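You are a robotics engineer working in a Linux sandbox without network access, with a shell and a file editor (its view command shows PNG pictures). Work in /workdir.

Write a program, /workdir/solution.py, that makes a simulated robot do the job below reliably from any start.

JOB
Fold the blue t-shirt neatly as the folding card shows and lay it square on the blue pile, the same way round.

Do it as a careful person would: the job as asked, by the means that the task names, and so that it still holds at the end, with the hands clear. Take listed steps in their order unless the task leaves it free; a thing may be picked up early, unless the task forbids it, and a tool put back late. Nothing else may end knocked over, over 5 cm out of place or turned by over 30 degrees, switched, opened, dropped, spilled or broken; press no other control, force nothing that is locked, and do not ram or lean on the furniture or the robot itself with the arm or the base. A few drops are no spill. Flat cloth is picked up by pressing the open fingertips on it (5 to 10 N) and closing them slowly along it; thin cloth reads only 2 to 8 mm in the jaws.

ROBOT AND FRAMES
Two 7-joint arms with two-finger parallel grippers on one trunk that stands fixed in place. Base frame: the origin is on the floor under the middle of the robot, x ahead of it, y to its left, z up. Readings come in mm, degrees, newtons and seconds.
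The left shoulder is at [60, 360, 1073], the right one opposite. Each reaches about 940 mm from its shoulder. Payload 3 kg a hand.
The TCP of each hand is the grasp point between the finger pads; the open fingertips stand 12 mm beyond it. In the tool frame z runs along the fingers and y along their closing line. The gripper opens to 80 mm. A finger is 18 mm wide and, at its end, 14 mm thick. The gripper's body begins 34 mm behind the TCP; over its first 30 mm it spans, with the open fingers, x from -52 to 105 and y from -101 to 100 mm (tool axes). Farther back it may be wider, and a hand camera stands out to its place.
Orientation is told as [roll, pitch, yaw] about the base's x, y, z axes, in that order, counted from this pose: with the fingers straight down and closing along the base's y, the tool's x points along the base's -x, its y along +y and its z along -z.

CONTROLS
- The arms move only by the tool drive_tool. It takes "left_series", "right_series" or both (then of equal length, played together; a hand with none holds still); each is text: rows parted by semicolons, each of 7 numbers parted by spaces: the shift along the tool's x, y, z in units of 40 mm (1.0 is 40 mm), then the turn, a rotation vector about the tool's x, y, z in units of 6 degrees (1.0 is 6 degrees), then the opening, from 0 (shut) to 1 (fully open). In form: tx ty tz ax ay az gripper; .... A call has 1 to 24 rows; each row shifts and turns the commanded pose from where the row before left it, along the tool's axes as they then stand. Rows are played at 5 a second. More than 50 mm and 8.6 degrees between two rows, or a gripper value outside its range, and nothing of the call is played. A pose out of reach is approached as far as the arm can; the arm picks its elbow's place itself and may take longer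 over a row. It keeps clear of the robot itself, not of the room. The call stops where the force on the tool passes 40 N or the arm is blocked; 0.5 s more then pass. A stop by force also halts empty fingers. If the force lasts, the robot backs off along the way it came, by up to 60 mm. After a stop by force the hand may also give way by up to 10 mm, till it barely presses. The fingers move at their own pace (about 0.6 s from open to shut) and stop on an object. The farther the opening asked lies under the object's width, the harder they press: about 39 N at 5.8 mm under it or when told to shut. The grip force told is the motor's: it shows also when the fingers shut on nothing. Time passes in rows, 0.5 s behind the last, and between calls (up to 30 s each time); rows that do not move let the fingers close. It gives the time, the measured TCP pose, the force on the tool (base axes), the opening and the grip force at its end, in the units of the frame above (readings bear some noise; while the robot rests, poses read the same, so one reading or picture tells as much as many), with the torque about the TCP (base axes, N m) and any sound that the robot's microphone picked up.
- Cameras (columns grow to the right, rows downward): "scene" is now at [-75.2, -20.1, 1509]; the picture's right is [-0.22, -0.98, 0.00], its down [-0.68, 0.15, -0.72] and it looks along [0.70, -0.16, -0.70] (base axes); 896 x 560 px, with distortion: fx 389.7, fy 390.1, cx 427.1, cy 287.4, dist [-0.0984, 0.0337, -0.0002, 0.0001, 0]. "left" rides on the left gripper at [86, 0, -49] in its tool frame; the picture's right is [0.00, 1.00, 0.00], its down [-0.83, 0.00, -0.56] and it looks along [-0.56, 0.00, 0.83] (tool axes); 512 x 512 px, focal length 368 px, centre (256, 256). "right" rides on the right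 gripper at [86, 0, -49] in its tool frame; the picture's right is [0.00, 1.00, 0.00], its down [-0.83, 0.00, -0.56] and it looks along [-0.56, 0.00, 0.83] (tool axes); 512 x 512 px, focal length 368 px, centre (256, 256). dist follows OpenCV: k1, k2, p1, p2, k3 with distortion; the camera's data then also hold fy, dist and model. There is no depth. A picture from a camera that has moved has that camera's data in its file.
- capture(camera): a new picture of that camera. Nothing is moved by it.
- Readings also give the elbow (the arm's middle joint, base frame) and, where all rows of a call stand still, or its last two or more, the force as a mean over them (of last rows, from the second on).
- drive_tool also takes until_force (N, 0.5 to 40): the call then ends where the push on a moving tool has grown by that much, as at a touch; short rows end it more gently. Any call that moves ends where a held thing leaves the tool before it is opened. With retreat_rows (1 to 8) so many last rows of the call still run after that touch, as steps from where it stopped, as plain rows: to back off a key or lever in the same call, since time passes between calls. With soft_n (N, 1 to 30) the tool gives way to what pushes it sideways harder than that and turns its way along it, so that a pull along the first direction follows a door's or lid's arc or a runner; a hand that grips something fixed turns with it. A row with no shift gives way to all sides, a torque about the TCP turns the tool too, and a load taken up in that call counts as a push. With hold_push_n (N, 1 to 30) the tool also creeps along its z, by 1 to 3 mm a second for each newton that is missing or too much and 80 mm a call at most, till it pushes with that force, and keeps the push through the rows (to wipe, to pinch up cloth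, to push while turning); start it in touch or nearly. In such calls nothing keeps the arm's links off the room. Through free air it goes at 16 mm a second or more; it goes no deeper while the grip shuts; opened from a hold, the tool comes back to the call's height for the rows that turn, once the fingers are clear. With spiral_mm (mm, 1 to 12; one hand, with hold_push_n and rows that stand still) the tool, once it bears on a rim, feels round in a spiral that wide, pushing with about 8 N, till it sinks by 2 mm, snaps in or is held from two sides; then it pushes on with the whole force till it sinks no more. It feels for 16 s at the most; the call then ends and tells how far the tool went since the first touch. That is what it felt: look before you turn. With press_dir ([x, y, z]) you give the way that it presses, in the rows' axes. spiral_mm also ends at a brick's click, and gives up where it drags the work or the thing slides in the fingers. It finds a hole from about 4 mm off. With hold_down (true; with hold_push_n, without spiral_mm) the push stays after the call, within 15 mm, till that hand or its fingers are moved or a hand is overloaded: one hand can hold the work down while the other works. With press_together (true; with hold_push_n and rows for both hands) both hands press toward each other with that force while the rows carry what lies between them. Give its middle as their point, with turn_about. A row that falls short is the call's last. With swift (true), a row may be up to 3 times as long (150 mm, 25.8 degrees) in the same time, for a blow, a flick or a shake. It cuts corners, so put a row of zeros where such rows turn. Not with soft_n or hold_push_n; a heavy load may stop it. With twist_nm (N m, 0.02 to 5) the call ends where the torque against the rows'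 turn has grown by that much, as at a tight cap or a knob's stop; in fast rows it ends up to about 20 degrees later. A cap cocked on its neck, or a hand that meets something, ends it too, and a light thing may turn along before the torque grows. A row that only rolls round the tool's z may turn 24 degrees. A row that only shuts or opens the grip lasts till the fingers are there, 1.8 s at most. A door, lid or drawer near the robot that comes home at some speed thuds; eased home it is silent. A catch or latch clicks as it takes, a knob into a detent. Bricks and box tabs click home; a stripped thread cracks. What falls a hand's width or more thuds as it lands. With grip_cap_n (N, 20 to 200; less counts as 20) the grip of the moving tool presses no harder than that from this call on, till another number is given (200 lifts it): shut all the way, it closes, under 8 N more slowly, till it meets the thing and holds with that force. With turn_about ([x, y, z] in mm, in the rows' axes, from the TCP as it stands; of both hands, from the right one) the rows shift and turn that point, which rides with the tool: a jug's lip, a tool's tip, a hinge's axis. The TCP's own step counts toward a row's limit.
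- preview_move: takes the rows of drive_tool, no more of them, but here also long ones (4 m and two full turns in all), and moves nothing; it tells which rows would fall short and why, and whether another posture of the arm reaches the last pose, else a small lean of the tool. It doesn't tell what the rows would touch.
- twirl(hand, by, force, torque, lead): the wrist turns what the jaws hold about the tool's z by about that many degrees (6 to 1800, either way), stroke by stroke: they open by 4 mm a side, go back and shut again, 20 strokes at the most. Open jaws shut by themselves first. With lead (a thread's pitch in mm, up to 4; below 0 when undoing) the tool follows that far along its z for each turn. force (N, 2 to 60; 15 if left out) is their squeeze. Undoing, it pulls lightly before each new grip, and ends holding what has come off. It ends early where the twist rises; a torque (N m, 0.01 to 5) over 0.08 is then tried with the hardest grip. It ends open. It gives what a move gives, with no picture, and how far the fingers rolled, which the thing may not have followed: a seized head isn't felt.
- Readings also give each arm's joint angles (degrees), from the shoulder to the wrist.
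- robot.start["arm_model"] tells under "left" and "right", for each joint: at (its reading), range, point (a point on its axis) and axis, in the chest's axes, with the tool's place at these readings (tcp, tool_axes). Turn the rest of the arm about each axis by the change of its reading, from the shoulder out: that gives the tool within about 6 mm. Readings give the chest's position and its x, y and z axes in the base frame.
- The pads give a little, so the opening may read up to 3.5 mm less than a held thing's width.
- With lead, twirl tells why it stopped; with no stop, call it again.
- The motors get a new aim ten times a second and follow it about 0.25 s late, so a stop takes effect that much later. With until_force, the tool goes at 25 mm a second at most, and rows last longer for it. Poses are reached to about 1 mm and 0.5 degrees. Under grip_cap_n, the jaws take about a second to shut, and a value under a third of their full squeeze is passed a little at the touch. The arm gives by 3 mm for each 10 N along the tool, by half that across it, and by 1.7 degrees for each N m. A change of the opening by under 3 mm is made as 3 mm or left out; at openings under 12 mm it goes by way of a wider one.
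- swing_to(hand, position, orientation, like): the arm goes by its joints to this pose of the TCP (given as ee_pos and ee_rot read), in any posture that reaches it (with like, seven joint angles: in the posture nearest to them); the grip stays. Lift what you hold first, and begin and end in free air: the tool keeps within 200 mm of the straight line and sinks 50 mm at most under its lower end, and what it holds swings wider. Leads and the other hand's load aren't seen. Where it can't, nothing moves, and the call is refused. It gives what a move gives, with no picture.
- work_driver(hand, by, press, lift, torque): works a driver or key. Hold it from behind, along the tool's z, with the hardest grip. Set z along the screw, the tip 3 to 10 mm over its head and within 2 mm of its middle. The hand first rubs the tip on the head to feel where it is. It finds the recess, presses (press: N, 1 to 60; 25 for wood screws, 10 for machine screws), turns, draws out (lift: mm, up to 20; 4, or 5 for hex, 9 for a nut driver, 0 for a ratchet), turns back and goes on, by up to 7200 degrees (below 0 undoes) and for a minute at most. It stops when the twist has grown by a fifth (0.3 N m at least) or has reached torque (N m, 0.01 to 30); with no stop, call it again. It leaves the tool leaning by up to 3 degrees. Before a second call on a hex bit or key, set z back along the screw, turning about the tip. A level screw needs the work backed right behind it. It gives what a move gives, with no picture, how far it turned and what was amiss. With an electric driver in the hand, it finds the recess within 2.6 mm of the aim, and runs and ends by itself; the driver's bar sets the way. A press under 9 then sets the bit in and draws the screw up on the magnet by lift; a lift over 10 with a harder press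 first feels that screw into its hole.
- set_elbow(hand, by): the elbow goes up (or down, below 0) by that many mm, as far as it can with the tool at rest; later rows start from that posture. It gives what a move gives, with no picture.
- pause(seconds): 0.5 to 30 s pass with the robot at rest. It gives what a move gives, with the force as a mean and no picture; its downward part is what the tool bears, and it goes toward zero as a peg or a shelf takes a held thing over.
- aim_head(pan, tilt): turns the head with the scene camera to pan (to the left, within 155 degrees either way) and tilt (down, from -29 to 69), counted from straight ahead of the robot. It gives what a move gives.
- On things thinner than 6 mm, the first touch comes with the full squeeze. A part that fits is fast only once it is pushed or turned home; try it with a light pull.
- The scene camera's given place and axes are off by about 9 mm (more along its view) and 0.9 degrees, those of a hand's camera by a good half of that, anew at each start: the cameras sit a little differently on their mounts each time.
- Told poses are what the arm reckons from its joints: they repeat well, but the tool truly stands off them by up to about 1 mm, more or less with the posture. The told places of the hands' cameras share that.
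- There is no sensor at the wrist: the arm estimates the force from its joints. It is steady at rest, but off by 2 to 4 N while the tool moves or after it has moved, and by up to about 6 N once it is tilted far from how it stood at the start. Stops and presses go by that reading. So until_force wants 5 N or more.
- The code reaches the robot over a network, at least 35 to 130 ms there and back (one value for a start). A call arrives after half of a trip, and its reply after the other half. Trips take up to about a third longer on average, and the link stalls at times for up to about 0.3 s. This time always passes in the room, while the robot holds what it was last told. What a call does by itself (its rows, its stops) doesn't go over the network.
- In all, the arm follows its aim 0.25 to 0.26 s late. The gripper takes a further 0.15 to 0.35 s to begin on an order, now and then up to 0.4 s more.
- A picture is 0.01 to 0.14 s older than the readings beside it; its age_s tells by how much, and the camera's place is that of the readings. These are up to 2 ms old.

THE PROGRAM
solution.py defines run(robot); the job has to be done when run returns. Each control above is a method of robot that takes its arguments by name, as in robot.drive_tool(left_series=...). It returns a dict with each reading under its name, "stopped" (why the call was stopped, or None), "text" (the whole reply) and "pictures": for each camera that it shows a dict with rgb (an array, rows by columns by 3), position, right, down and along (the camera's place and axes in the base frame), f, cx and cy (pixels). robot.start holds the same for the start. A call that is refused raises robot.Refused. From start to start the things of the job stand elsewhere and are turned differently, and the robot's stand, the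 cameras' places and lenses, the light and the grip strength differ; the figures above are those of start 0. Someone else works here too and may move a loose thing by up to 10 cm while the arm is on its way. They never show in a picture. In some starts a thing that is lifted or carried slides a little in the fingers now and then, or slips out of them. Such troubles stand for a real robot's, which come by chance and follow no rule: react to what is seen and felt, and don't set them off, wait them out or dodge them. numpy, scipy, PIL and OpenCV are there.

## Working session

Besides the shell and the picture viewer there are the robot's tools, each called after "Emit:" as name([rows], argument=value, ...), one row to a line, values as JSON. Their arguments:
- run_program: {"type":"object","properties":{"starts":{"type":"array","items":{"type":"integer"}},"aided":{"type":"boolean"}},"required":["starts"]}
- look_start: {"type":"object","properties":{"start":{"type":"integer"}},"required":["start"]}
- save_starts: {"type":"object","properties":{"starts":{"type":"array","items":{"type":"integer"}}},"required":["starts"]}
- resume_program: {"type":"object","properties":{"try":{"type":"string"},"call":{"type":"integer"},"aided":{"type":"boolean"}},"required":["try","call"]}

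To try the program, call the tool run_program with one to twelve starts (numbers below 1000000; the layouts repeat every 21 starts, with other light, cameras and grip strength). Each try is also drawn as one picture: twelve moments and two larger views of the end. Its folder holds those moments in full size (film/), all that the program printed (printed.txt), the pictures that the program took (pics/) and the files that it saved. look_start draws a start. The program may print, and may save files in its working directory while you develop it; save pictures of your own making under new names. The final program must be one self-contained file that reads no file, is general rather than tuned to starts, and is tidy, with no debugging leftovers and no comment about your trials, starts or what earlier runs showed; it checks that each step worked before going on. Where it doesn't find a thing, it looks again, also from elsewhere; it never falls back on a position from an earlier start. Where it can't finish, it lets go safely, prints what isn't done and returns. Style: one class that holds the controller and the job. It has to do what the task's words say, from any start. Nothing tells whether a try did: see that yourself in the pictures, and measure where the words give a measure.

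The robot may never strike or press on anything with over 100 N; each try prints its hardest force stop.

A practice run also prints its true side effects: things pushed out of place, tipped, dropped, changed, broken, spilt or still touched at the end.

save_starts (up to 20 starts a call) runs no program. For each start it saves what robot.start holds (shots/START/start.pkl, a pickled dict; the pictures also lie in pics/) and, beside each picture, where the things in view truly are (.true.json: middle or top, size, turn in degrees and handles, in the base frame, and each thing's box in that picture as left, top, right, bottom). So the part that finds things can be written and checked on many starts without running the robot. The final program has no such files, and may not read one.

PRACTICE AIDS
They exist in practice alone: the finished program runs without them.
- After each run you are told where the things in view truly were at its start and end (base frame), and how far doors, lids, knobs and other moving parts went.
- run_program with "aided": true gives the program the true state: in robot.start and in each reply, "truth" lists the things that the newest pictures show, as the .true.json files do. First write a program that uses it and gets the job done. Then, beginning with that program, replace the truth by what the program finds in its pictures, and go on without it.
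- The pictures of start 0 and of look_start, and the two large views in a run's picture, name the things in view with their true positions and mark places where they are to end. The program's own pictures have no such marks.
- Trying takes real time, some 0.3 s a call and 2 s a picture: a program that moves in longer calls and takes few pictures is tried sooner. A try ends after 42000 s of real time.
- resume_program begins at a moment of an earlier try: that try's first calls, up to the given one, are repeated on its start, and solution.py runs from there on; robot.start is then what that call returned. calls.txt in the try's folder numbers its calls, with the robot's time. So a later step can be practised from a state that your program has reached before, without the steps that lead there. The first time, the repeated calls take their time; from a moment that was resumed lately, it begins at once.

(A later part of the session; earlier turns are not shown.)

```bash
cd /workdir; cat dev/sol.py | head -520
```

```text
"""Fold the blue t-shirt as the card shows and lay it on the blue pile.

Base frame, millimetres and degrees. The shirt is worked on lying along the
table's front edge, hem to the left and collar to the right, because only a
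strip of the table is within reach.
"""
import cv2
import numpy as np
from scipy.optimize import least_squares
from scipy.spatial.transform import Rotation

HANDS = ("left", "right")
SIDE = {"left": 1, "right": -1}
UP = np.array([0.0, 0.0, 1.0])
FINGERTIP = 12.0
CAMERA_IN_TOOL = np.array([86.0, 0.0, -49.0])
CAMERA_AXIS = np.array([-0.5617, 0.0, 0.8274])
SHOULDER = np.array([60.0, 360.0, 1073.0])
WRIST_BACK, WRIST_ASIDE, WRIST_REACH = 207.0, 88.0, 708.0


class ShirtFolder:
    class Failed(Exception):
        """A step did not work out."""

    def __init__(self, robot):
        self.robot = robot
        self.state = dict(robot.start)
        self.aim = {h: self.measured(h) for h in HANDS}
        self.opening = {h: 1.0 for h in HANDS}
        self.mount = {h: np.zeros(6) for h in HANDS}
        self.table = 740.0
        self.p = {}

    def note(self, tag):
        pass

    # ------------------------------------------------------------ geometry

    @staticmethod
    def heading(azimuth):
        a = np.radians(azimuth)
        return np.array([np.cos(a), np.sin(a), 0.0])

    @staticmethod
    def azimuth(v):
        return float(np.degrees(np.arctan2(v[1], v[0])))

    def attitude(self, yaw, lean=0.0, toward=0.0):
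        """Fingers down, turned by yaw, then leant toward an azimuth."""
        tilt = Rotation.from_rotvec(lean * self.heading(toward - 90), degrees=True)
        return (tilt * Rotation.from_euler("z", yaw, degrees=True)).as_matrix() @ np.diag([-1.0, 1, -1])

    def at(self, xy, height):
        return np.array([xy[0], xy[1], self.table + height])

    @staticmethod
    def overreach(hand, position, axes):
        """By how much the wrist would be too far from the shoulder."""
        arm = position - WRIST_BACK * axes[:, 2] - SHOULDER * [1, SIDE[hand], 1]
        along = arm @ axes[:, 2]
        aside = np.sqrt(arm @ arm - along ** 2) - WRIST_ASIDE
        return np.hypot(along, aside) - WRIST_REACH

    def within_reach(self, hand, position, axes, toward=None, most=80, spare=0.0):
        """The axes, leant no further toward an azimuth (outward if None) than the reach calls for."""
        if toward is None:
            toward = self.azimuth(position - SHOULDER * [1, SIDE[hand], 1])
        degree = Rotation.from_rotvec(self.heading(toward - 90), degrees=True).as_matrix()
        for _ in range(most):
            miss = self.overreach(hand, position, axes)
            if miss <= -spare or self.overreach(hand, position, degree @ axes) > miss:
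                break
            axes = degree @ axes
        return axes

    def pose(self, hand, position, yaw, lean=0.0, toward=None, most=80, spare=5.0):
        position = np.asarray(position, float)
        if toward is None:
            toward = self.azimuth(position - SHOULDER * [1, SIDE[hand], 1])
        return position, self.within_reach(hand, position, self.attitude(yaw, lean, toward), toward, int(most - lean), spare)

    # -------------------------------------------------------------- motion

    def measured(self, hand):
        turn = Rotation.from_euler("xyz", self.state[hand + "_ee_rot"], degrees=True)
        return np.array(self.state[hand + "_ee_pos"], float), turn.as_matrix() @ np.diag([-1.0, 1, -1])

    def width(self, hand):
        return self.state[hand + "_grip_width"]

    def play(self, rows, **options):
        """Drive through rows of (position, axes, opening); tell whether all were reached."""
        count = len(next(iter(rows.values())))
        for first in range(0, count, 24):
            series = {}
            for hand, poses in rows.items():
                position, axes = self.aim[hand]
                text = []
                for to, to_axes, opening in poses[first:first + 24]:
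                    shift = axes.T @ (to - position) / 40
                    turn = Rotation.from_matrix(axes.T @ to_axes).as_rotvec(degrees=True) / 6
                    text.append(" ".join(f"{v:.4f}" for v in (*shift, *turn, opening)))
                    position, axes = to, to_axes
                series[hand + "_series"] = "; ".join(text)
                self.aim[hand], self.opening[hand] = (position, axes), opening
            self.state.update(self.robot.drive_tool(**series, **options))
            reached = not self.state["stopped"]
            for hand in rows:
                position, axes = self.measured(hand)
                off = np.linalg.norm(position - self.aim[hand][0])
                twist = np.degrees(Rotation.from_matrix(axes.T @ self.aim[hand][1]).magnitude())
                if off > 6 or twist > 2.5 or self.state["stopped"] or "hold_push_n" in options:
                    self.aim[hand] = position, axes
                reached &= off < 12 and twist < 6
            if not reached:
                return False
        return True

    def leg(self, start, goal, step, turn):
        """Rows that take the hands straight from one set of poses to the next."""
        for count in range(1, 200):
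            rows, fine = {}, True
            for h, (position, axes, opening) in goal.items():
                spin = Rotation.from_matrix(start[h][1].T @ axes).as_rotvec()
                rows[h] = []
                last = start[h]
                for t in np.arange(1, count + 1) / count:
                    p = start[h][0] + (position - start[h][0]) * t
                    a = self.within_reach(h, p, start[h][1] @ Rotation.from_rotvec(spin * t).as_matrix(), spare=-8)
                    fine &= np.linalg.norm(p - last[0]) <= step
                    fine &= np.degrees(Rotation.from_matrix(last[1].T @ a).magnitude()) <= turn
                    last = p, a, opening
                    rows[h].append(last)
            if fine:
                return rows
        raise self.Failed("a move could not be planned")

    def move(self, step=120.0, turn=22.0, **ways):
        """Take the hands together through waypoints (position, axes, opening); what is left out stays."""
        options = {k: ways.pop(k) for k in list(ways) if k not in HANDS}
        ways = {h: w if isinstance(w, list) else [w] for h, w in ways.items()}
        rows = {h: [(*self.aim[h], self.opening[h])] for h in ways}
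        for i in range(max(map(len, ways.values()))):
            now = {h: rows[h][-1] for h in ways}
            points = {h: (*way[min(i, len(way) - 1)], None, None, None) for h, way in ways.items()}
            goal = {h: [old if new is None else np.asarray(new, float) for old, new in zip(now[h], points[h])]
                    for h in ways}
            for h, more in self.leg(now, goal, step, turn).items():
                rows[h] += more
        if step > 49 or turn > 8.5:
            options["swift"] = True
        return self.play({h: r[1:] for h, r in rows.items()}, **options)

    def relax(self, hand):
        """Bring an elbow that has wandered aside back up."""
        if abs(self.state[hand + "_joint angles"][2]) > 24:
            try:
                self.state.update(self.robot.swing_to(
                    hand=hand, position=list(self.state[hand + "_ee_pos"]),
                    orientation=list(self.state[hand + "_ee_rot"]), like=[0, 20, 0, 90, 0, 80, 0]))
            except self.robot.Refused:
                return
            self.aim[hand] = self.measured(hand)

    def pinch(self, grips, thickness, opening, second=None):
        """Press the open fingertips on the cloth at the given poses and close them along it."""
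        if second:
            self.move(**{h: (p + 55 * UP + (0, 230 * SIDE[h] * (h == second), 0), axes, opening) for h, (p, axes) in grips.items()})
        self.move(step=49 if second else 120, **{h: [(p + 45 * UP, axes, opening), (p + (thickness - 2) * UP,)]
                                                 for h, (p, axes) in grips.items()})
        self.note("over")
        self.play({h: [(*self.aim[h], opening)] * 2 for h in grips}, hold_push_n=6)
        self.note("pressed")
        self.play({h: [(*self.aim[h], 0.0)] for h in grips}, hold_push_n=6)
        self.note("pinched")

    def let_go(self, outward, sweep=40.0):
        """Open, stroke the edge that stood in the jaws flat toward an azimuth, and rise."""
        way = ((0, 0), (sweep / 2, 0), (sweep, 2), (sweep + 10, 24), (sweep + 10, 70), (sweep + 10, 115))
        self.move(step=49, turn=8, **{h: [(self.aim[h][0] + s * self.heading(a) + z * UP, None, 0.3) for s, z in way]
                                      for h, a in outward.items()})

    # -------------------------------------------------------------- vision

    @staticmethod
    def shifted(picture, mount):
        """The picture with its camera moved and turned in its own axes."""
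        axes = np.array([picture["right"], picture["down"], picture["along"]], float)
        right, down, along = Rotation.from_rotvec(mount[3:], degrees=True).as_matrix() @ axes
        return {**picture, "position": picture["position"] + mount[:3] @ axes,
                "right": right, "down": down, "along": along}

    @staticmethod
    def project(picture, points):
        d = np.asarray(points, float) - picture["position"]
        depth = np.maximum(d @ picture["along"], 1e-3)
        x = np.clip(d @ picture["right"] / depth, -2, 2)
        y = np.clip(d @ picture["down"] / depth, -2, 2)
        k1, k2, p1, p2, k3 = picture.get("dist", np.zeros(5))
        r2 = x * x + y * y
        radial = 1 + r2 * (k1 + r2 * (k2 + r2 * k3))
        u = x * radial + 2 * p1 * x * y + p2 * (r2 + 2 * x * x)
        v = y * radial + 2 * p2 * x * y + p1 * (r2 + 2 * y * y)
        return np.stack([picture["cx"] + picture["f"] * u,
                         picture["cy"] + picture.get("fy", picture["f"]) * v], -1).astype(np.float32)

    def look(self, camera):
        """A new picture, with its mount corrected and the part that fingers hide marked."""
        picture = self.robot.capture(camera=camera)["pictures"][camera]
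        picture = self.shifted(picture, self.mount.get(camera, np.zeros(6)))
        free = np.ones(picture["rgb"].shape[:2], np.uint8)
        if camera in HANDS:
            position, axes = self.measured(camera)
            gap = self.width(camera) / 2
            for sign in (1, -1):
                box = [(x, sign * y, z) for x in (-14, 13) for y in (gap - 5, gap + 30) for z in (-30, 14)]
                corners = self.project(picture, position + np.array(box) @ axes.T)
                cv2.fillConvexPoly(free, cv2.convexHull(corners.astype(np.int32)), 0)
        picture["free"] = free
        return picture

    def camera_pose(self, hand, target, distance, axes):
        """The tool pose whose camera looks at the target from that distance."""
        for _ in range(30):
            position = target - axes @ (distance * CAMERA_AXIS + CAMERA_IN_TOOL)
            axes = self.within_reach(hand, position, axes, most=2, spare=10)
        return position, axes

    @staticmethod
    def blueness(rgb):
        colour = cv2.GaussianBlur(rgb.astype(np.float32), (0, 0), 0.8)
        return (colour[..., 2] - colour[..., 0]) / (colour[..., 2] + colour[..., 0] + 25)

    def blue(self, picture):
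        """Above 0 where the picture shows blue cloth, whatever the colour cast."""
        tone = self.blueness(picture["rgb"])
        light = picture["rgb"].sum(2, dtype=np.float32)
        ground = np.percentile(tone[light > np.percentile(light, 70)], 15)
        rich = tone[(tone > ground + 0.15) & (light > 100)]
        return tone - ground - (0.45 * (np.median(rich) - ground) if len(rich) > 300 else 0.2)

    @staticmethod
    def grid(centre, half, cell=1.0):
        """Points of a level plane; rows run along x, columns along y."""
        x = centre[0] + np.arange(-half[0], half[0], cell)
        y = centre[1] + np.arange(-half[1], half[1], cell)
        return np.stack([*np.meshgrid(x, y, indexing="ij"), np.full((len(x), len(y)), centre[2])], -1)

    def outlines(self, pictures, centre, half, cell=1.0, least=15000):
        """Outlines of the blue things in a level plane, each spot judged from the steepest view."""
        plane = self.grid(centre, half, cell)
        best = np.zeros(plane.shape[:2], np.float32)
        mask = np.zeros(plane.shape[:2], np.uint8)
        for picture in pictures:
            pixels = self.project(picture, plane)
            ray = picture["position"] - plane
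            steep = ray[..., 2] / np.linalg.norm(ray, axis=-1)
            steep *= cv2.remap(picture["free"], pixels, None, cv2.INTER_NEAREST)
            shown = cv2.remap(self.blue(picture), pixels, None, cv2.INTER_LINEAR, borderMode=cv2.BORDER_REPLICATE) > 0
            mask = np.where(steep > best, shown, mask).astype(np.uint8)
            best = np.maximum(best, steep)
        mask = cv2.morphologyEx(mask, cv2.MORPH_OPEN, np.ones((3, 3), np.uint8))
        found = cv2.findContours(mask, cv2.RETR_EXTERNAL, cv2.CHAIN_APPROX_NONE)[0]
        found = sorted(found, key=cv2.contourArea, reverse=True)
        return [plane[c[:, 0, 1], c[:, 0, 0], :2] for c in found if cv2.contourArea(c) * cell ** 2 > least]

    @staticmethod
    def area(outline):
        return cv2.contourArea(outline.astype(np.float32))

    @staticmethod
    def middle(outline):
        m = cv2.moments(outline.astype(np.float32))
        return np.array([m["m10"], m["m01"]]) / m["m00"]

    def farthest(self, outline, azimuth):
        reach = outline @ self.heading(azimuth)[:2]
        return outline[reach > reach.max() - 1.5].mean(0)

    def box(self, outline, near):
        """The smallest rectangle round an outline: middle, azimuth (close to near), length, width."""
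        turn = cv2.minAreaRect(outline.astype(np.float32))[2]
        turn = near + (turn - near + 45) % 90 - 45
        frame = np.array([self.heading(turn)[:2], self.heading(turn + 90)[:2]])
        local = outline @ frame.T
        return (local.max(0) + local.min(0)) / 2 @ frame, turn, *np.ptp(local, axis=0)

    def track(self, pictures, centre):
        """Pixels of the same bits of cloth in all pictures, NaN where one is not seen."""
        half, patch, search = 170, 14, 34
        plane = self.grid(centre, (half, half))
        maps = [self.project(p, plane) for p in pictures]
        views = []
        for picture, pixels in zip(pictures, maps):
            grey = cv2.remap(np.log(picture["rgb"].sum(2, dtype=np.float32) + 30), pixels, None, cv2.INTER_LINEAR)
            grey = cv2.GaussianBlur(grey, (0, 0), 0.9)
            grey -= cv2.GaussianBlur(grey, (0, 0), 4)
            views.append(grey / np.sqrt(cv2.GaussianBlur(grey * grey, (0, 0), 5) + 1e-5))
        cloth = cv2.remap(self.blue(pictures[0]), maps[0], None, cv2.INTER_LINEAR) > 0
        edge = patch + search
        tracks = []
        for i in range(edge, 2 * half - edge, 8):
            for j in range(edge, 2 * half - edge, 8):
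                if not cloth[i - 8:i + 9, j - 8:j + 9].all():
                    continue
                sample = views[0][i - patch:i + patch + 1, j - patch:j + patch + 1]
                seen = [maps[0][i, j]]
                for view, pixels in zip(views[1:], maps[1:]):
                    spot = self.match(view[i - edge:i + edge + 1, j - edge:j + edge + 1], sample)
                    if spot is None:
                        seen.append((np.nan, np.nan))
                    else:
                        (a, b), (da, db) = np.divmod(spot + (i - search, j - search), 1)
                        cell = pixels[int(a):int(a) + 2, int(b):int(b) + 2]
                        seen.append(np.einsum("a,b,abk->k", (1 - da, da), (1 - db, db), cell))
                tracks.append(seen)
        tracks = np.array(tracks, float).reshape(-1, len(pictures), 2)
        return tracks[np.isfinite(tracks[..., 0]).sum(1) >= min(3, len(pictures))]

    @staticmethod
    def match(area, sample):
        """Where the sample lies in the area, if that is beyond doubt."""
        s = cv2.matchTemplate(area, sample, cv2.TM_CCOEFF_NORMED)
        a, b = np.unravel_index(s.argmax(), s.shape)
        if not (0 < a < len(s) - 1 and 0 < b < len(s) - 1) or s[a, b] < 0.45:
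            return None
        best = s[a, b]
        da = (s[a + 1, b] - s[a - 1, b]) / (2 * (2 * best - s[a + 1, b] - s[a - 1, b]) + 1e-9)
        db = (s[a, b + 1] - s[a, b - 1]) / (2 * (2 * best - s[a, b + 1] - s[a, b - 1]) + 1e-9)
        s[max(a - 3, 0):a + 4, max(b - 3, 0):b + 4] = 0
        return np.array([a + da, b + db]) if s.max() < 0.8 * best else None

    @staticmethod
    def triangulate(pictures, tracks):
        """The points that the tracks show, and by how many pixels each sight misses its point."""
        seen = np.isfinite(tracks[..., 0])
        origins = np.array([p["position"] for p in pictures])
        rays = np.stack([np.c_[(np.nan_to_num(tracks[:, k]) - (p["cx"], p["cy"])) / p["f"], np.ones(len(tracks))]
                         @ np.array([p["right"], p["down"], p["along"]]) for k, p in enumerate(pictures)], 1)
        rays /= np.linalg.norm(rays, axis=2, keepdims=True)
        across = (np.eye(3) - rays[..., :, None] * rays[..., None, :]) * seen[..., None, None]
        points = np.linalg.solve(across.sum(1), np.einsum("nkij,kj->ni", across, origins)[..., None])[..., 0]
        sight = points[:, None] - origins
        miss = np.einsum("nkij,nkj->nki", across, sight) / np.linalg.norm(sight, axis=2, keepdims=True)
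        return points, miss[seen] * pictures[0]["f"]

    def fit_mount(self, pictures, centre):
        """The shift of a hand camera on its mount that makes its pictures agree."""
        tracks = self.track(pictures, centre)
        if len(tracks) < 20:
            return None

        def misses(mount):
            miss = self.triangulate([self.shifted(p, mount) for p in pictures], tracks)[1]
            soft = miss / (1 + (miss ** 2).sum(1, keepdims=True)) ** 0.4
            return np.r_[soft.ravel() / 0.7, mount / (5, 5, 5, 0.5, 0.5, 0.5)]

        return least_squares(misses, np.zeros(6)).x

    # ------------------------------------------------------ getting ready

    def park(self):
        self.move(**{h: ((400, 620 * SIDE[h], 1100), self.attitude(0), 1.0) for h in HANDS})

    def survey(self):
        """Find the shirt and the pile roughly, from the head."""
        self.park()
        self.overview = self.look("scene")
        things = self.outlines([self.overview], self.at((750, -200), 20), (400, 950), 3.0, 25000)
        if len(things) < 2:
            raise self.Failed("the shirt and the pile were not both found")
        pile = max(things, key=lambda o: self.area(o) / np.prod(self.box(o, 0)[2:]))
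        self.pile = self.box(pile, 0)
        self.heap = next(o for o in things if o is not pile)

    def calibrate(self):
        """Look at the shirt from several sides to learn how the hand cameras sit."""
        middle = self.middle(self.heap)
        spots = {h: self.at(middle + (-25, 170 * SIDE[h] + 20), 25) for h in HANDS}
        pictures = {h: [] for h in HANDS}
        views = ((0, -22, 270, (0, 0)), (-60, 0, 250, (0, 0)), (0, 10, 330, (0, 0)),
                 (0, -10, 220, (-50, 0)), (70, 0, 270, (-20, 0)))
        for yaw, lean, distance, aside in views:
            self.move(**{h: [self.camera_pose(h, spots[h] + (*aside, 0), distance, self.attitude(yaw, lean)), ()]
                         for h in HANDS})
            for h in HANDS:
                pictures[h].append(self.look(h))
        for h in HANDS:
            mount = self.fit_mount(pictures[h], spots[h])
            if mount is None:
                raise self.Failed("the hand cameras could not be calibrated")
            self.mount[h] = mount

    def find_front_edge(self):
        """The table's front edge: the strongest straight step from dark to light near the robot."""
        y = self.middle(self.heap)[1]
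        near = self.heap[:, 0].min()
        spots = {h: self.at((near, y + 190 * SIDE[h]), 0) for h in HANDS}
        self.move(**{h: [self.camera_pose(h, spots[h], 380, self.attitude(0, -30)), ()] for h in HANDS})
        pictures = [self.look(h) for h in HANDS]
        self.heap = self.outlines([*pictures, self.overview], self.at((near + 130, y), 12), (220, 340))[0]
        points = []
        for picture, spot in zip(pictures, spots.values()):
            plane = self.grid(spot - (90, 0, 0), (130, 150))
            pixels = self.project(picture, plane)
            light = cv2.remap(np.log(picture["rgb"].sum(2, dtype=np.float32) + 30), pixels, None, cv2.INTER_LINEAR)
            cloth = cv2.remap(self.blue(picture), pixels, None, cv2.INTER_LINEAR) > 0
            light = cv2.GaussianBlur(light, (9, 3), 0)
            rise = (light[6:] - light[:-6]) * (cv2.dilate(cloth.astype(np.uint8), np.ones((13, 5)))[3:-3] == 0)
            points += [plane[3 + rise[:, j].argmax(), j, :2] for j in range(0, rise.shape[1], 5)]
        x, slope = self.line(points)
        self.edge = x + abs(slope) * 300

    def feel_table(self):
        spot = (self.edge + 90, self.heap[:, 1].max() + 150)
        self.move(left=[(self.at(spot, 160), self.attitude(0)), (self.at(spot, 40),)])
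        self.move(left=(self.at(spot, -15),), step=5, turn=8, until_force=6)
        if not self.state["stopped"]:
            raise self.Failed("the table top was not felt")
        self.table = self.measured("left")[0][2] - FINGERTIP
        self.move(left=(self.at(spot, 160),))

    def find_pile(self):
        """Look straight down on the pile and measure its top."""
        axes = self.attitude(90, 22, -90)
        pictures = []
        for aside in (-70, 0):
            eye = self.at(self.pile[0] + (aside - 15, 0), 450)
            self.move(right=[(eye - axes @ CAMERA_IN_TOOL, axes, 1.0), ()])
            pictures.insert(0, self.look("right"))
        centre = self.at(self.pile[0], 40)
        tracks = self.track(pictures, centre)
        centre[2] = np.median(self.triangulate(pictures, tracks)[0][:, 2]) if len(tracks) > 3 else centre[2]
        self.pile_face = centre[2]
        things = self.outlines(pictures[:1], centre, (270, 220), least=50000)
        if not things:
            raise self.Failed("the pile was not found")
        self.pile = self.box(things[0], 0)

    def view_shirt(self, height, y=(170, -230)):
        """The shirt's outline at that height over the table, from both hand cameras."""
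        axes = self.attitude(0, -8)
        self.move(**{h: [(self.at((self.edge + 30, v), 440) - axes @ CAMERA_IN_TOOL, axes, 1.0), ()]
                     for h, v in zip(HANDS, y)})
        for h in HANDS:
            self.relax(h)
        self.pictures = [self.look(h) for h in HANDS]
        right = self.pile[0][1] + self.pile[3] / 2 + 25
        centre = self.at((self.edge + 220, (right + 480) / 2), height)
        things = self.outlines(self.pictures, centre, (320, (480 - right) / 2))
        if not things:
            raise self.Failed("the shirt was not found")
        return things[0]

    # ------------------------------------------------------------- the job

    def level_grip(self, hand, xy, yaw, toward, lean=0):
        """Fingertips on the table at xy, leant about their closing line as far as the reach needs."""
        axes = self.pose(hand, self.at(xy, 20), yaw, lean, toward, most=20, spare=0)[1]
        fingers = axes[:, 2]
        return self.at(xy, 9 * np.hypot(*fingers[:2])) - FINGERTIP * fingers, axes

    @staticmethod
    def profile(outline, azimuth, step=5.0):
        """Points along the near (180) or far (0) side of an outline, from right to left."""
        sign = np.cos(np.radians(azimuth))
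        y = np.arange(outline[:, 1].min() + step, outline[:, 1].max() - step, step)
        return np.array([(sign * (sign * outline[abs(outline[:, 1] - v) <= 3, 0]).max(), v) for v in y])

    @staticmethod
    def line(points):
        """x at y = 0 and the slope of the line that most of the points lie on."""
        x, y = np.transpose(points)
        return least_squares(lambda k: k[0] + k[1] * y - x, np.polyfit(y, x, 1)[::-1], loss="cauchy", f_scale=3).x

    def take_side(self):
        """Pinch the hem corner and the cuff that belong to one side of the shirt."""
        near = self.profile(self.heap, 180)
        near = near[near[:, 1] < near[-1, 1] - 110]
        notch = np.argmax(near[4:, 0] - near[:-4, 0])
        turn = -np.degrees(np.arctan(self.line(near[notch + 6:])[1]))
        rough = self.farthest(self.heap[self.heap[:, 1] > near[-1, 1]], turn + 12), near[notch] + (0, 8)
        poses = (self.camera_pose("left", self.at(rough[0] - (25, 10), 10), 230, self.attitude(-70, 12, 70)),
                 self.camera_pose("right", self.at(rough[1] + (10, -10), 10), 230, self.attitude(0, -25)))
        self.move(**{h: [pose, ()] for h, pose in zip(HANDS, poses)})
        close = [self.outlines([self.look(h)], self.at(xy, z), (45, 45), least=500)
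                 for h, xy, z in zip(HANDS, rough, (15, 10))]
        if not all(close):
            raise self.Failed("the hem corner and the cuff were not found")
        corner = self.farthest(close[0][0], turn + 12)
        cuff = self.farthest(close[1][0], turn + 135)
        self.found = corner, cuff, turn, rough
        across, inward, back, opening = self.p.get("hem", (0, 9, 22, 0.38))
        hem_xy = corner - (inward * self.heading(turn) + back * self.heading(turn + 90))[:2]
        cuff_xy = cuff + (9 * self.heading(turn) - 17 * self.heading(turn + 90))[:2]
        yaw = turn - 15
        self.pinch({"left": self.level_grip("left", hem_xy, yaw + across - 90, yaw + across - 90),
                    "right": self.level_grip("right", cuff_xy, yaw, yaw)}, 10, opening)

    def side_pose(self, x, height, lean, y=0.0, nearer=0.0, rise=110.0):
        """Both hands on the shirt's side: the hem corner at that place, the cuff nearer and higher."""
        span = np.sqrt(self.p.get("span", 538) ** 2 - nearer ** 2 - rise ** 2)
        span = min(span, 527)
        left = self.at((x, self.hem_y + y), height)
        right = self.at((x - nearer, self.hem_y + y - span), height + rise)
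        return {"left": self.pose("left", left, -90, lean, 0, spare=10),
                "right": self.pose("right", right, 90, lean, 0, spare=10)}

    def follow(self, poses, **options):
        return self.move(**{h: [pose[h] for pose in poses] for h in poses[0]}, **options)

    def spread(self):
        """Lift the shirt by its side and lay it face down, from the far side toward the robot."""
        self.hem_y = 250.0
        c = self.centre_x = max(self.edge + 120, 660)
        slide, tilt = self.p.get("slide", 30), self.p.get("tilt", 40)
        first = {h: (self.aim[h][0] + 90 * UP,) for h in HANDS}
        half = {"left": self.pose("left", self.at((700, 190), 330), -80, 15),
                "right": self.pose("right", self.at((640, -250), 400), 50, 15)}
```

```bash
cd /workdir; sed -n 520,720p dev/sol.py; cat dev/hook.py dev/r6.py; cat dev/s.py dev/l.sh; ls runs | tail -15
```

```text
                "right": self.pose("right", self.at((640, -250), 400), 50, 15)}
        hanging = self.side_pose(620, 755 - tilt, 45, -slide, 0, tilt)
        self.follow([first, half, hanging] + [hanging] * self.p.get("rest", 3), step=80)
        self.note("hanging")
        top, low = min(c + 230, 895), self.p.get("low", 550)
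        way = [self.side_pose(620, 745 - (tilt + 110) / 2, 45, -slide, 0, (tilt + 110) / 2)]
        way += [self.side_pose(x, 635 + (low - 635) * t, 45 + 15 * t, -slide)
                for x, t in zip(top - np.array([250, 195, 130, 65, 0]), np.linspace(0, 1, 5))]
        way += [self.side_pose(top - 10, low - 50, 57, -slide), self.side_pose(top - 30, low - 100, 52, -slide)]
        rise = 85 + (685 - c) * 1.8
        for t in np.linspace(0.2, 1, 5):
            way.append(self.side_pose(top - 30 + (c - 100 - top) * t, low - 100 + (210 - low) * t, 50 - 40 * t,
                                      -slide * (1 - 0.7 * t), 50 * t ** 2, 110 + (rise - 110) * t))
        way += [self.side_pose(c - 178, 64, 4, 0, c - 178 - 395, rise), self.side_pose(c - 210, 42, 0, 0, c - 210 - 385, rise)]
        self.follow(way, step=140)
        self.note("spread")

    def fold_near_side(self):
        x = self.centre_x - 140
        way = {h: [] for h in HANDS}
        for angle in (70, 105, 145, 180):
            c, s = np.cos(np.radians(angle)), np.sin(np.radians(angle))
            way["left"].append((self.at((x - 70 * c, self.hem_y), 24 + 45 * s), self.attitude(-90)))
            way["right"].append((self.at((x - 192 * c, self.hem_y - 525), 26 + 125 * s), self.attitude(90 + 35 * angle / 180)))
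        self.move(step=70, **way)
        self.let_go({"left": 0, "right": 35})

    def side_line(self, outline, azimuth):
        return self.line(self.profile(outline, azimuth)[12:-3])

    def astride(self, hand, outline, outward, closing, opening):
        """Fingers astride the outline where it sticks out farthest that way, as far out as the hand reaches."""
        yaw = closing - 90 * SIDE[hand]
        for limit in np.arange(outline[:, 0].max(), outline[:, 0].min(), -2):
            xy = self.farthest(outline[outline[:, 0] <= limit], outward) - (40 * opening - 4) * self.heading(closing)[:2]
            grip = self.level_grip(hand, xy, yaw, yaw)
            if self.overreach(hand, grip[0] + 6 * UP, grip[1]) < 0:
                return grip, xy, yaw
        raise self.Failed("the far side is out of reach")

    def flip(self, holds):
        """Carry edges over lines along y. Each hold is (place, yaw, x of the line, height at the end)."""
        way = {h: [] for h in holds}
        outward = {}
        for h, ((x, y), yaw, line, height) in holds.items():
            turn = -SIDE[h] * min(180 - 2 * abs(yaw), 100)
            outward[h] = yaw + turn + 270 * SIDE[h]
            for angle in (25, 55, 90, 125, 155, 180):
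                c, s, t = np.cos(np.radians(angle)), np.sin(np.radians(angle)), angle / 180
                radius = x - line - self.p.get("loop", 12) * t
                point = self.at((line + radius * c, y), 20 + (height - 20) * t + 0.8 * radius * s)
                way[h].append(self.pose(h, point, yaw + turn * t))
        self.move(step=70, **way)
        self.note("flipped")
        self.let_go(outward, 26)

    def fold_far_side(self):
        outline = self.view_shirt(6)
        self.note("viewed")
        near = self.side_line(outline, 180)
        opening = self.p.get("far_open", 0.45)
        closing = self.p.get("closing", 55)
        found = {"left": self.astride("left", outline, 45, closing, opening),
                 "right": self.astride("right", outline, -35, -closing, opening)}
        self.found = near, {h: f[1] for h, f in found.items()}
        self.pinch({h: f[0] for h, f in found.items()}, 10, opening)
        self.flip({h: (xy, yaw, near[0] + near[1] * xy[1] + self.p.get("width", 280), 30 - 4 * SIDE[h])
                   for h, (_, xy, yaw) in found.items()})

    def fold_far_sleeve(self):
        outline = self.view_shirt(8)
        self.note("viewed")
        near = self.side_line(outline, 180)
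        line = near[0] + near[1] * outline[:, 1] + self.p.get("width", 280)
        out = outline[(outline[:, 0] > line) & (outline[:, 1] < outline[:, 1].max() - 300)]
        if not len(out) or (outline[:, 0] - line)[outline[:, 1] < outline[:, 1].max() - 300].max() < 18:
            return
        grip, xy, yaw = self.astride("right", out, -5, -self.p.get("cuff_closing", 35), 0.45)
        self.found = near, xy
        self.pinch({"right": grip}, 10, 0.45)
        self.flip({"right": (xy, yaw, near[0] + near[1] * xy[1] + self.p.get("width", 280) - self.p.get("pivot", 65), 38)})

    def end_pose(self, xs, y, height, aloft=1.0):
        """Both hands on an edge that runs along x, the near one leant back from under the far one's arm."""
        poses = {}
        for h, x in xs.items():
            lean = (20 if x == min(xs.values()) else 0, -SIDE[h] * 14 * aloft)
            position = self.at((x, y), height)
            poses[h] = position, self.within_reach(h, position, self.attitude(0, np.hypot(*lean), self.azimuth(lean)), spare=5)
        return poses

    def take_end(self, outline, side, far_hand, thickness, opening):
        """Pinch both corners of the left (1) or right (-1) end; returns their x for each hand, and y."""
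        end = side * (side * outline[:, 1]).max()
        part = outline[abs(outline[:, 1] - end + 85 * side) < 55]
        middle = (part[:, 0].min() + part[:, 0].max()) / 2
        near, far = np.median(part[part[:, 0] < middle, 0]), np.median(part[part[:, 0] > middle, 0])
        near_hand = HANDS[far_hand == "left"]
        xs = {near_hand: max(near + 16, self.edge + 10)}
        xs[far_hand] = max(far - 16, xs[near_hand] + 228)
        ys = {h: side * (side * outline[abs(outline[:, 0] - x) < 9, 1]).max() - side * (40 * opening - 4) for h, x in xs.items()}
        self.found = near, far, xs, ys
        grips = {h: self.level_grip(h, (xs[h], ys[h]), 0, 0, 20 * (h == near_hand)) for h in HANDS}
        self.pinch(grips, thickness, opening, near_hand)
        return {h: xs[h] - 4 * (h == near_hand) for h in HANDS}, np.mean(list(ys.values()))

    def fold_hem(self):
        outline = self.view_shirt(8)
        self.note("viewed")
        xs, y = self.take_end(outline, 1, "left", 12, self.p.get("hem_open", 0.55))
        self.follow([self.end_pose(xs, y, 70, 0.4), self.end_pose(xs, y, 200), self.end_pose(xs, y, 365)], step=70)
        self.note("hem up")
        end = y - self.p.get("hem_travel", 300)
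        way = ((y + 7, 290, 1), (y + 3, 215, 1), (y - 40, 195, 1), (y - 125, 150, 1), (end + 95, 95, 0.7), (end + 30, 55, 0.3), (end, 40, 0))
        self.follow([self.end_pose(xs, *point) for point in way], step=60)
        self.note("hem folded")
        self.let_go({h: -90 for h in HANDS}, 30)

    def turn_over(self):
        """Lift the packet by its fold and lay it down on its other face."""
        outline = self.view_shirt(14, (150, -150))
        self.note("viewed")
        xs, y = self.take_end(outline, 1, "left", 18, self.p.get("fold_open", 0.6))
        way = ((y, 65, 0.4), (y + 50, 140, 1), (345, 290, 1), (360, 330, 1), (365, 360, 1), (365, 385, 1), (365, 400, 1), (365, 400, 1))
        self.follow([self.end_pose(xs, *point) for point in way], step=50)
        self.note("lifted")
        way = ((358, 392, 1), (335, 360, 1), (295, 315, 1), (170, 200, 1), (50, 100, 0.8), (-5, 55, 0.3), (-35, 34, 0))
        self.follow([self.end_pose(xs, *point) for point in way], step=60)
        self.note("laid")
        self.let_go({h: -90 for h in HANDS}, 30)

    def fetch_pile(self):
        """Press on the pile and slide it to where both hands reach over it."""
        self.move(left=((500, 450, 1100), self.attitude(0)), right=(None,))
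        self.find_pile()
        self.home = self.pile
        start, goal = self.pile[0], np.array([max(self.edge + 70, 595), self.p.get("pile_y", -275)])
        top, spot = self.pile_face + FINGERTIP - self.table, start + (0, 30)
        self.move(right=[(self.at(spot, top + 70), self.attitude(45), 1.0), (self.at(spot, top + 20),)])
        self.move(right=(self.at(spot, top - 15),), step=5, turn=8, until_force=6)
        self.pile_top = self.measured("right")[0][2] - FINGERTIP
        self.play({"right": [(*self.aim["right"], 1.0)] * 2}, hold_push_n=self.p.get("press", 14))
        self.note("pressed")
        self.move(right=[(self.aim["right"][0] + (*(goal - start) * t, 0),) for t in (0.025, 1)], step=35, turn=8, hold_push_n=self.p.get("press", 14))
        self.note("dragged")
        self.move(right=(self.aim["right"][0] + 100 * UP,))
        self.pile = goal, *self.pile[1:]
        self.find_pile()
        self.found = self.home, self.pile

    def lay_on_pile(self):
        outline = self.view_shirt(14, (290, -40))
        self.note("viewed")
        length = np.ptp(outline[:, 1])
        xs, y = self.take_end(outline, -1, "right", 18, self.p.get("fold_open", 0.6))
        self.follow([self.end_pose(xs, *point) for point in ((y, 70, 0.4), (y + 30, 200, 1), (y + 55, 310, 1.2), (y + 60, 385, 1.2))], step=45)
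        self.note("lifted")
        centre, turn = self.pile[:2]
        along, half = self.heading(turn), (xs["right"] - xs["left"]) / 2
        centre = np.array([*centre, self.pile_top]) + self.heading(turn + 90) * self.p.get("aside", 0)

        def both(middle, swung, forward, inward):
            yaw = (turn - 90) * swung
            leans = {"left": (forward, -inward), "right": (forward * swung ** 2, inward)}
            return {h: self.pose(h, middle - SIDE[h] * half * self.heading(yaw), yaw, np.hypot(*lean), self.azimuth(lean))
                    for h, lean in leans.items()}

        start = self.at((xs["left"] + half, y + 60), 385)
        over = centre + 410 * UP
        way = [both(start + (over - start) * (t, t, z), swung, 24, inward)
               for t, z, swung, inward in ((0, 0.1, 0.25, 18), (0, 0.4, 0.5, 18), (0.15, 1, 0.75, 16), (0.5, 1, 1, 14), (1, 1, 1, 10), (1, 1, 1, 10))]
        self.follow(way, step=45, turn=12)
        self.note("carried")
        way = [(s, 400 + (200 - s) / 20, 24 + s / 12) for s in range(40, 201, 40)] + [(192, 380, 40)]
        way += [(172 - 282 * t, 340 - 260 * t, 40 - 32 * t) for t in np.linspace(0, 1, 7)] + [(-150, 45, 4), (-172, 32, 0)]
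        self.follow([both(centre + s * along + z * UP, 1, lean, z / 40) for s, z, lean in way], step=140)
        self.note("laid")
        self.let_go({h: turn + 180 for h in HANDS}, 30)

    def return_pile(self):
        """Push the pile back by its left side to where it was found."""
        self.move(left=((500, 450, 1100), self.attitude(0)), right=(self.aim["right"][0] + (120, 0, 120), self.attitude(0)))
        self.relax("right")
        centre, turn, _, width = self.pile
        way = np.array([*(self.home[0] - centre), 0])
        inward = -self.heading(turn + 90)
        axes = self.attitude(turn + 90, self.p.get("push_lean", 32), turn - 90)
        tips = self.at(centre, 7.5) - (width / 2 + 6) * way / (way @ inward) - FINGERTIP * axes[:, 2]
        self.move(right=[(tips - 45 * inward + 130 * UP, axes, 1.0), (tips - 45 * inward + 25 * UP,)])
        self.note("beside")
        self.move(right=[(tips - 32 * inward + 3 * UP,), (tips - 22 * inward,), (tips - 8 * inward,), (tips + 10 * way / np.linalg.norm(way),), (tips + way,)], step=30, turn=8)
        self.note("pushed")
        self.move(right=[(tips + way - 35 * inward,), (tips + way - 45 * inward + 150 * UP,)])
        self.pile = self.home


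import os, time, pickle, traceback
RUN = os.getcwd()
START = int(RUN.split('start')[-1].split('_')[0]) if 'start' in RUN else 0
class Spy:
    def __init__(s, robot): s.r = robot; s.start = robot.start; s.Refused = robot.Refused; s.n = 0; s.truth = robot.start.get('truth')
    def __getattr__(s, name):
        def f(**kw):
            out = getattr(s.r, name)(**kw); s.n += 1
            if out.get('truth'): s.truth = out['truth']
            return out
        return f
class Dev(ShirtFolder):
    shots = ('hanging', 'hem up', 'lifted', 'carried', 'laid', 'pushed')
    def log(s, text): open('log.txt', 'a').write(text+'\n')
    def note(s, tag):
        if tag in s.shots: s.tag = tag; s.look('scene')
        if tag in ('carried', 'touched down', 'laid') and s.p.get('watch'): s.tag = tag; s.look('left')
        if tag == 'pinched':
            for h in HANDS:
                if s.opening[h] == 0: s.tag = tag; s.look(h)
        l = s.state; t = [t for t in (s.robot.truth or []) if t.get('name') == 'blue t-shirt']
        i = lambda v: str(np.round(v).astype(int).tolist()).replace(' ', '')
        x = '%d %s t%.1f L%s w%.1f R%s w%.1f' % (s.robot.n, tag, l['time'], i(l['left_ee_pos']), l['left_grip_width'], i(l['right_ee_pos']), l['right_grip_width'])
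        if s.p.get('joints'): x += ' J%s%s' % (i(l['left_joint angles']), i(l['right_joint angles']))
        if tag in ('pressed', 'pinched'): x += ' F%.0f,%.0f' % (l['left_force'][2], l['right_force'][2])
        elif t and tag != 'over': x += ' own%s neck%s o%.2f top%d' % (i(t[0]['own_corners']), i(t[0]['neck']), t[0]['lies_open'], t[0]['top_z'])
        if tag in ('dragged', 'pushed', '== fetch_pile', '== return_pile', '== final', '== find_pile', '== lay_on_pile'):
            x += ' F%s ' % i(l['right_force']) + ' '.join('%s%s/%s' % (t['name'][:12], i(t.get('centre', t.get('top', t.get('middle', 0)))), t.get('turn')) for t in (s.robot.truth or []) if t.get('name') != 'blue t-shirt')
        s.log(x+' @'+time.strftime('%H:%M'))
        s.save()
    def save(s):
        pickle.dump({k: v for k, v in s.__dict__.items() if k not in ('robot', 'state', 'pictures', 'overview')}, open('state%03d.pkl' % s.robot.n, 'wb'))
    def play(s, rows, **o):
        ok = super().play(rows, **o)
        if not ok and 'until_force' not in o and 'hold_push_n' not in o:
            s.log('   SHORT call %d %s %s' % (s.robot.n, {h: (np.round(r[-1][0]).tolist(), np.round(s.measured(h)[0]).tolist()) for h, r in rows.items()}, ' | '.join(l for l in s.state['text'].split('\n') if 'row' in l or 'short' in l)[:300]))
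        return ok
    def look(s, camera):
        p = super().look(camera); os.makedirs('v', exist_ok=True)
        name = 'v/%03d_%s_%s' % (s.robot.n, getattr(s, 'tag', 'x').replace(' ', ''), camera); s.tag = getattr(s, 'stage', 'x')
        cv2.imwrite(name+'.jpg', p['rgb'][..., ::-1], [cv2.IMWRITE_JPEG_QUALITY, 96])
        pickle.dump({k: (np.packbits(v) if k == 'free' else v) for k, v in p.items() if k != 'rgb'}, open(name+'.cam', 'wb'))
        return p
    def stages(s, *names):
        try:
            for n in names:
                s.tag = s.stage = n.replace('_', ''); s.found = None; getattr(s, n)(); s.note('== '+n)
                if s.found is not None: s.log('   found '+repr(s.found).replace('array', '').replace('np.float64', '').replace('\n', ''))
        except Exception:
            s.log(traceback.format_exc())
        if 'find_pile' in names:
            s.log('pile %s top %s edge %s table %s mount %s' % tuple(getattr(s, k, None) for k in ('pile', 'pile_top', 'edge', 'table', 'mount')))
    def final(s):
        for lean, z in ((22, 480), (-20, 200)):
            axes = s.attitude(90, lean, -90) if lean > 0 else s.attitude(90, 20, 90) 
            eye = s.at(s.pile[0] + (-30, 0), z) if lean > 0 else s.at(s.pile[0] + (-60, -330), z)
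            if lean < 0: axes = s.attitude(0, 25, 0); eye = s.at(s.pile[0] + (-380, 0), 200)
            s.move(right=[(eye - axes @ CAMERA_IN_TOOL, axes, 1.0), ()]); s.look('right')
    def watch(s):
        s.p['watch'] = dict(left=[((620, 400, 1080), s.attitude(-45, 20, -60)), ((720, 120, 1020), s.attitude(-90, 45, -90))])
    def restore(s, run, n):
        s.__dict__.update(pickle.load(open('/workdir/runs/%s/state%03d.pkl' % (run, n), 'rb'))); s.robot.n = n
np.set_printoptions(precision=1, suppress=True, legacy='1.25')
def run(robot):
    s = Dev(Spy(robot)); k=START%12; s.p['joints']=1
    s.p.update(tilt=[40,0,75,110][k%4], low=[550,525,575][k%3], closing=[55,45][k//6], hem_open=[.55,.45][k%2], fold_open=[.6,.8][(k//2)%2], pivot=[65,50][(k//3)%2], push_lean=[32,25][k%2])
    s.log(str(s.p))
    s.stages('survey','calibrate','find_front_edge','feel_table','find_pile','take_side','spread','fold_near_side','fold_far_side','fold_far_sleeve','fold_hem','turn_over','fetch_pile','lay_on_pile','return_pile','final')
"""s.py runglob pattern[,pattern] [cols] [H] [x0,x1,y0,y1,z]: sheet of my saved pictures (v/*.jpg)"""
import sys; sys.path.insert(0,'/workdir/dev')
from tl import *
def loadv(f):
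    p=pickle.load(open(f[:-4]+'.cam','rb')); p['rgb']=cv2.imread(f[:-4]+'.jpg')[...,::-1].copy()
    h,w=p['rgb'].shape[:2]; p['free']=np.unpackbits(p['free'])[:h*w].reshape(h,w); return p
def runs(a):
    return sorted(sum([glob.glob('/workdir/runs/'+b+'*' if '_' not in b else '/workdir/runs/'+b) for b in a.split(',')],[]),key=lambda d:(d.split('/')[-1][:3],int(d.split('start')[-1].split('_')[0])))
def mosaic(ps,box,H):
    res=(box[1]-box[0])/H; xs=np.arange(box[1],box[0],-res); ys=np.arange(box[3],box[2],-res)
    X,Y=np.meshgrid(xs,ys,indexing='ij'); P=np.stack([X,Y,np.full_like(X,box[4])],-1)
    best=np.zeros(X.shape); out=np.zeros(X.shape+(3,),np.uint8)
    for p in ps:
        uv=project(p,P).astype(np.float32); r=p['position']-P; st=r[...,2]/np.linalg.norm(r,axis=-1)*cv2.remap(p['free'],uv,None,cv2.INTER_NEAREST)
        im=top(p,*box,res=res); im=cv2.convertScaleAbs(im,alpha=150/np.percentile(p['rgb'],80)); out[st>best]=im[st>best]; best=np.maximum(best,st)
    return out
if __name__=='__main__':
    a=sys.argv[1:]+[None]*5; H=int(a[3] or 300); ims=[]
    for d in runs(a[0]):
        for pat in a[1].split(','):
            join='+' in pat; pat=pat.replace('+',''); idx=None
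            if '@' in pat: pat,idx=pat.split('@')
            fs=sorted(glob.glob(d+'/v/*'+pat+'*.jpg'))
            groups=[fs[i:i+2] for i in range(0,len(fs),2)] if join else [[f] for f in fs]
            if idx is not None: groups=groups[int(idx):][:1]
            if not groups: ims.append(np.zeros((9,9,3),np.uint8))
            for g in groups:
                f=g[0]
                if a[4]: im=mosaic([loadv(f) for f in g],[float(v) for v in a[4].split(',')],H)
                else:
                    im=cv2.imread(f); c=[int(v) for v in os.environ.get('C','30,480,150,780').split(',')]
                    im=im[c[0]:c[1],c[2]:c[3]] if 'scene' in f else im[::-1,::-1]
                    im=cv2.convertScaleAbs(cv2.resize(im,None,fx=H/im.shape[0],fy=H/im.shape[0],interpolation=cv2.INTER_AREA),alpha=1.2)
                cv2.putText(im,d.split('start')[-1]+' '+os.path.basename(f)[:-4],(3,H-6),0,.45,(0,255,255),1); ims.append(im)
    sheet(ims,min(int(a[2] or 4),len(ims)),'/workdir/pics/'+os.environ.get('O','a')+'.jpg')
#!/bin/bash
# l.sh runglob regex : filtered logs
for d in $(ls -d runs/$1* | sort -V); do echo "-- ${d#runs/}"; grep -E "$2" $d/log.txt | sed -e "${3:-s/ own\[.*//}" | cut -c1-${W:-250}; done
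019_start17
019_start3
019_start7
020_start0
020_start1
020_start10
020_start11
020_start2
020_start3
020_start4
020_start5
020_start6
020_start7
020_start8
020_start9
```

```bash
cd /workdir; W=200 dev/l.sh 020 'SHORT|Error|Failed' 's/zzz//' | cut -c1-260; python dev/s.py 020 'foldfarside+@0' 4 330 420,1060,-480,400,745; O=b python dev/s.py 020 'foldfarsleeve+@0' 4 330 420,1060,-480,400,745; O=c python dev/s.py 020 'foldhem+@0' 4 330 420,1060,-480,400,745
```

```text
-- 020_start0
    raise self.Failed("the shirt was not found")
<run_path>.ShirtFolder.Failed: the shirt was not found
-- 020_start1
   SHORT call 67 {'left': ([837.0, -85.0, 895.0], [837.0, -56.0, 775.0]), 'right': ([567.0, -85.0, 895.0], [566.0, -58.0, 780.0])} left hand out of reach, approached as far as the arm can: row 2 (row 
   SHORT call 82 {'left': ([841.0, -75.0, 889.0], [840.0, -35.0, 772.0]), 'right': ([577.0, -75.0, 889.0], [577.0, -48.0, 773.0])} left hand out of reach, approached as far as the arm can: row 2 (row 
   SHORT call 102 {'left': ([575.0, -42.0, 770.0], [575.0, -24.0, 800.0]), 'right': ([848.0, -33.0, 770.0], [848.0, -34.0, 799.0])} left hand out of reach, approached as far as the arm can: row 5 (row
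   SHORT call 116 {'right': ([714.0, -508.0, 758.0], [631.0, -284.0, 762.0])} stopped in row 11 (right hand): the force on the tool passed its limit at 40 N (the readings are from after the stop); the
   SHORT call 118 {'right': ([714.0, -463.0, 908.0], [694.0, -422.0, 765.0])} stopped in row 3 (right hand): the force on the tool passed its limit at 40 N (the readings are from after the stop); the 
-- 020_start2
   SHORT call 38 {'left': ([450.0, 250.0, 783.0], [866.0, 220.0, 1237.0]), 'right': ([385.0, -268.0, 913.0], [869.0, -309.0, 1347.0])} stopped in row 8 (right hand): the held thing left the tool; the 
   SHORT call 49 {'left': ([796.0, 340.0, 767.0], [845.0, 341.0, 793.0]), 'right': ([886.0, 21.0, 775.0], [840.0, 27.0, 765.0])} right hand out of reach, approached as far as the arm can: row 5 (row 5
    raise self.Failed("the far side is out of reach")
<run_path>.ShirtFolder.Failed: the far side is out of reach
-- 020_start3
   SHORT call 115 {'right': ([713.0, -520.0, 759.0], [606.0, -275.0, 763.0])} stopped in row 11 (right hand): the force on the tool passed its limit at 40 N (the readings are from after the stop); the
-- 020_start4
-- 020_start5
   SHORT call 115 {'right': ([669.0, -550.0, 759.0], [601.0, -288.0, 764.0])} stopped in row 11 (right hand): the force on the tool passed its limit at 40 N (the readings are from after the stop); the
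   SHORT call 117 {'right': ([668.0, -505.0, 909.0], [623.0, -352.0, 765.0])} stopped in row 2 (right hand): the force on the tool passed its limit at 40 N (the readings are from after the stop); the 
-- 020_start6
   SHORT call 74 {'left': ([670.0, 150.0, 1119.0], [767.0, -48.0, 947.0]), 'right': ([670.0, -150.0, 1119.0], [570.0, -114.0, 901.0])} right hand out of reach, approached as far as the arm can: row 1 
    raise self.Failed("the shirt was not found")
<run_path>.ShirtFolder.Failed: the shirt was not found
-- 020_start7
   SHORT call 89 {'left': ([825.0, -75.0, 889.0], [824.0, -62.0, 772.0]), 'right': ([583.0, -75.0, 889.0], [583.0, -66.0, 774.0])} left hand out of reach, approached as far as the arm can: row 3 (row 
   SHORT call 109 {'left': ([584.0, -66.0, 771.0], [583.0, -46.0, 801.0]), 'right': ([827.0, -71.0, 770.0], [827.0, -72.0, 800.0])} left hand out of reach, approached as far as the arm can: row 5 (row
   SHORT call 124 {'right': ([673.0, -547.0, 759.0], [644.0, -429.0, 766.0])} stopped in row 17 (right hand): the force on the tool passed its limit at 40 N (the readings are from after the stop); the
   SHORT call 126 {'right': ([673.0, -502.0, 909.0], [661.0, -466.0, 768.0])} stopped in row 2 (right hand): the force on the tool passed its limit at 40 N (the readings are from after the stop); the 
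-- 020_start8
   SHORT call 73 {'left': ([820.0, -111.0, 895.0], [819.0, -75.0, 776.0]), 'right': ([565.0, -111.0, 895.0], [566.0, -86.0, 778.0])} left hand out of reach, approached as far as the arm can: row 2 (ro
    raise self.Failed("the shirt was not found")
<run_path>.ShirtFolder.Failed: the shirt was not found
-- 020_start9
-- 020_start10
    raise self.Failed("the pile was not found")
<run_path>.ShirtFolder.Failed: the pile was not found
-- 020_start11
   SHORT call 120 {'right': ([700.0, -556.0, 759.0], [609.0, -299.0, 764.0])} stopped in row 11 (right hand): the force on the tool passed its limit at 40 N (the readings are from after the stop); the
   SHORT call 122 {'right': ([697.0, -511.0, 909.0], [669.0, -434.0, 766.0])} stopped in row 3 (right hand): the force on the tool passed its limit at 40 N (the readings are from after the stop); the 
```

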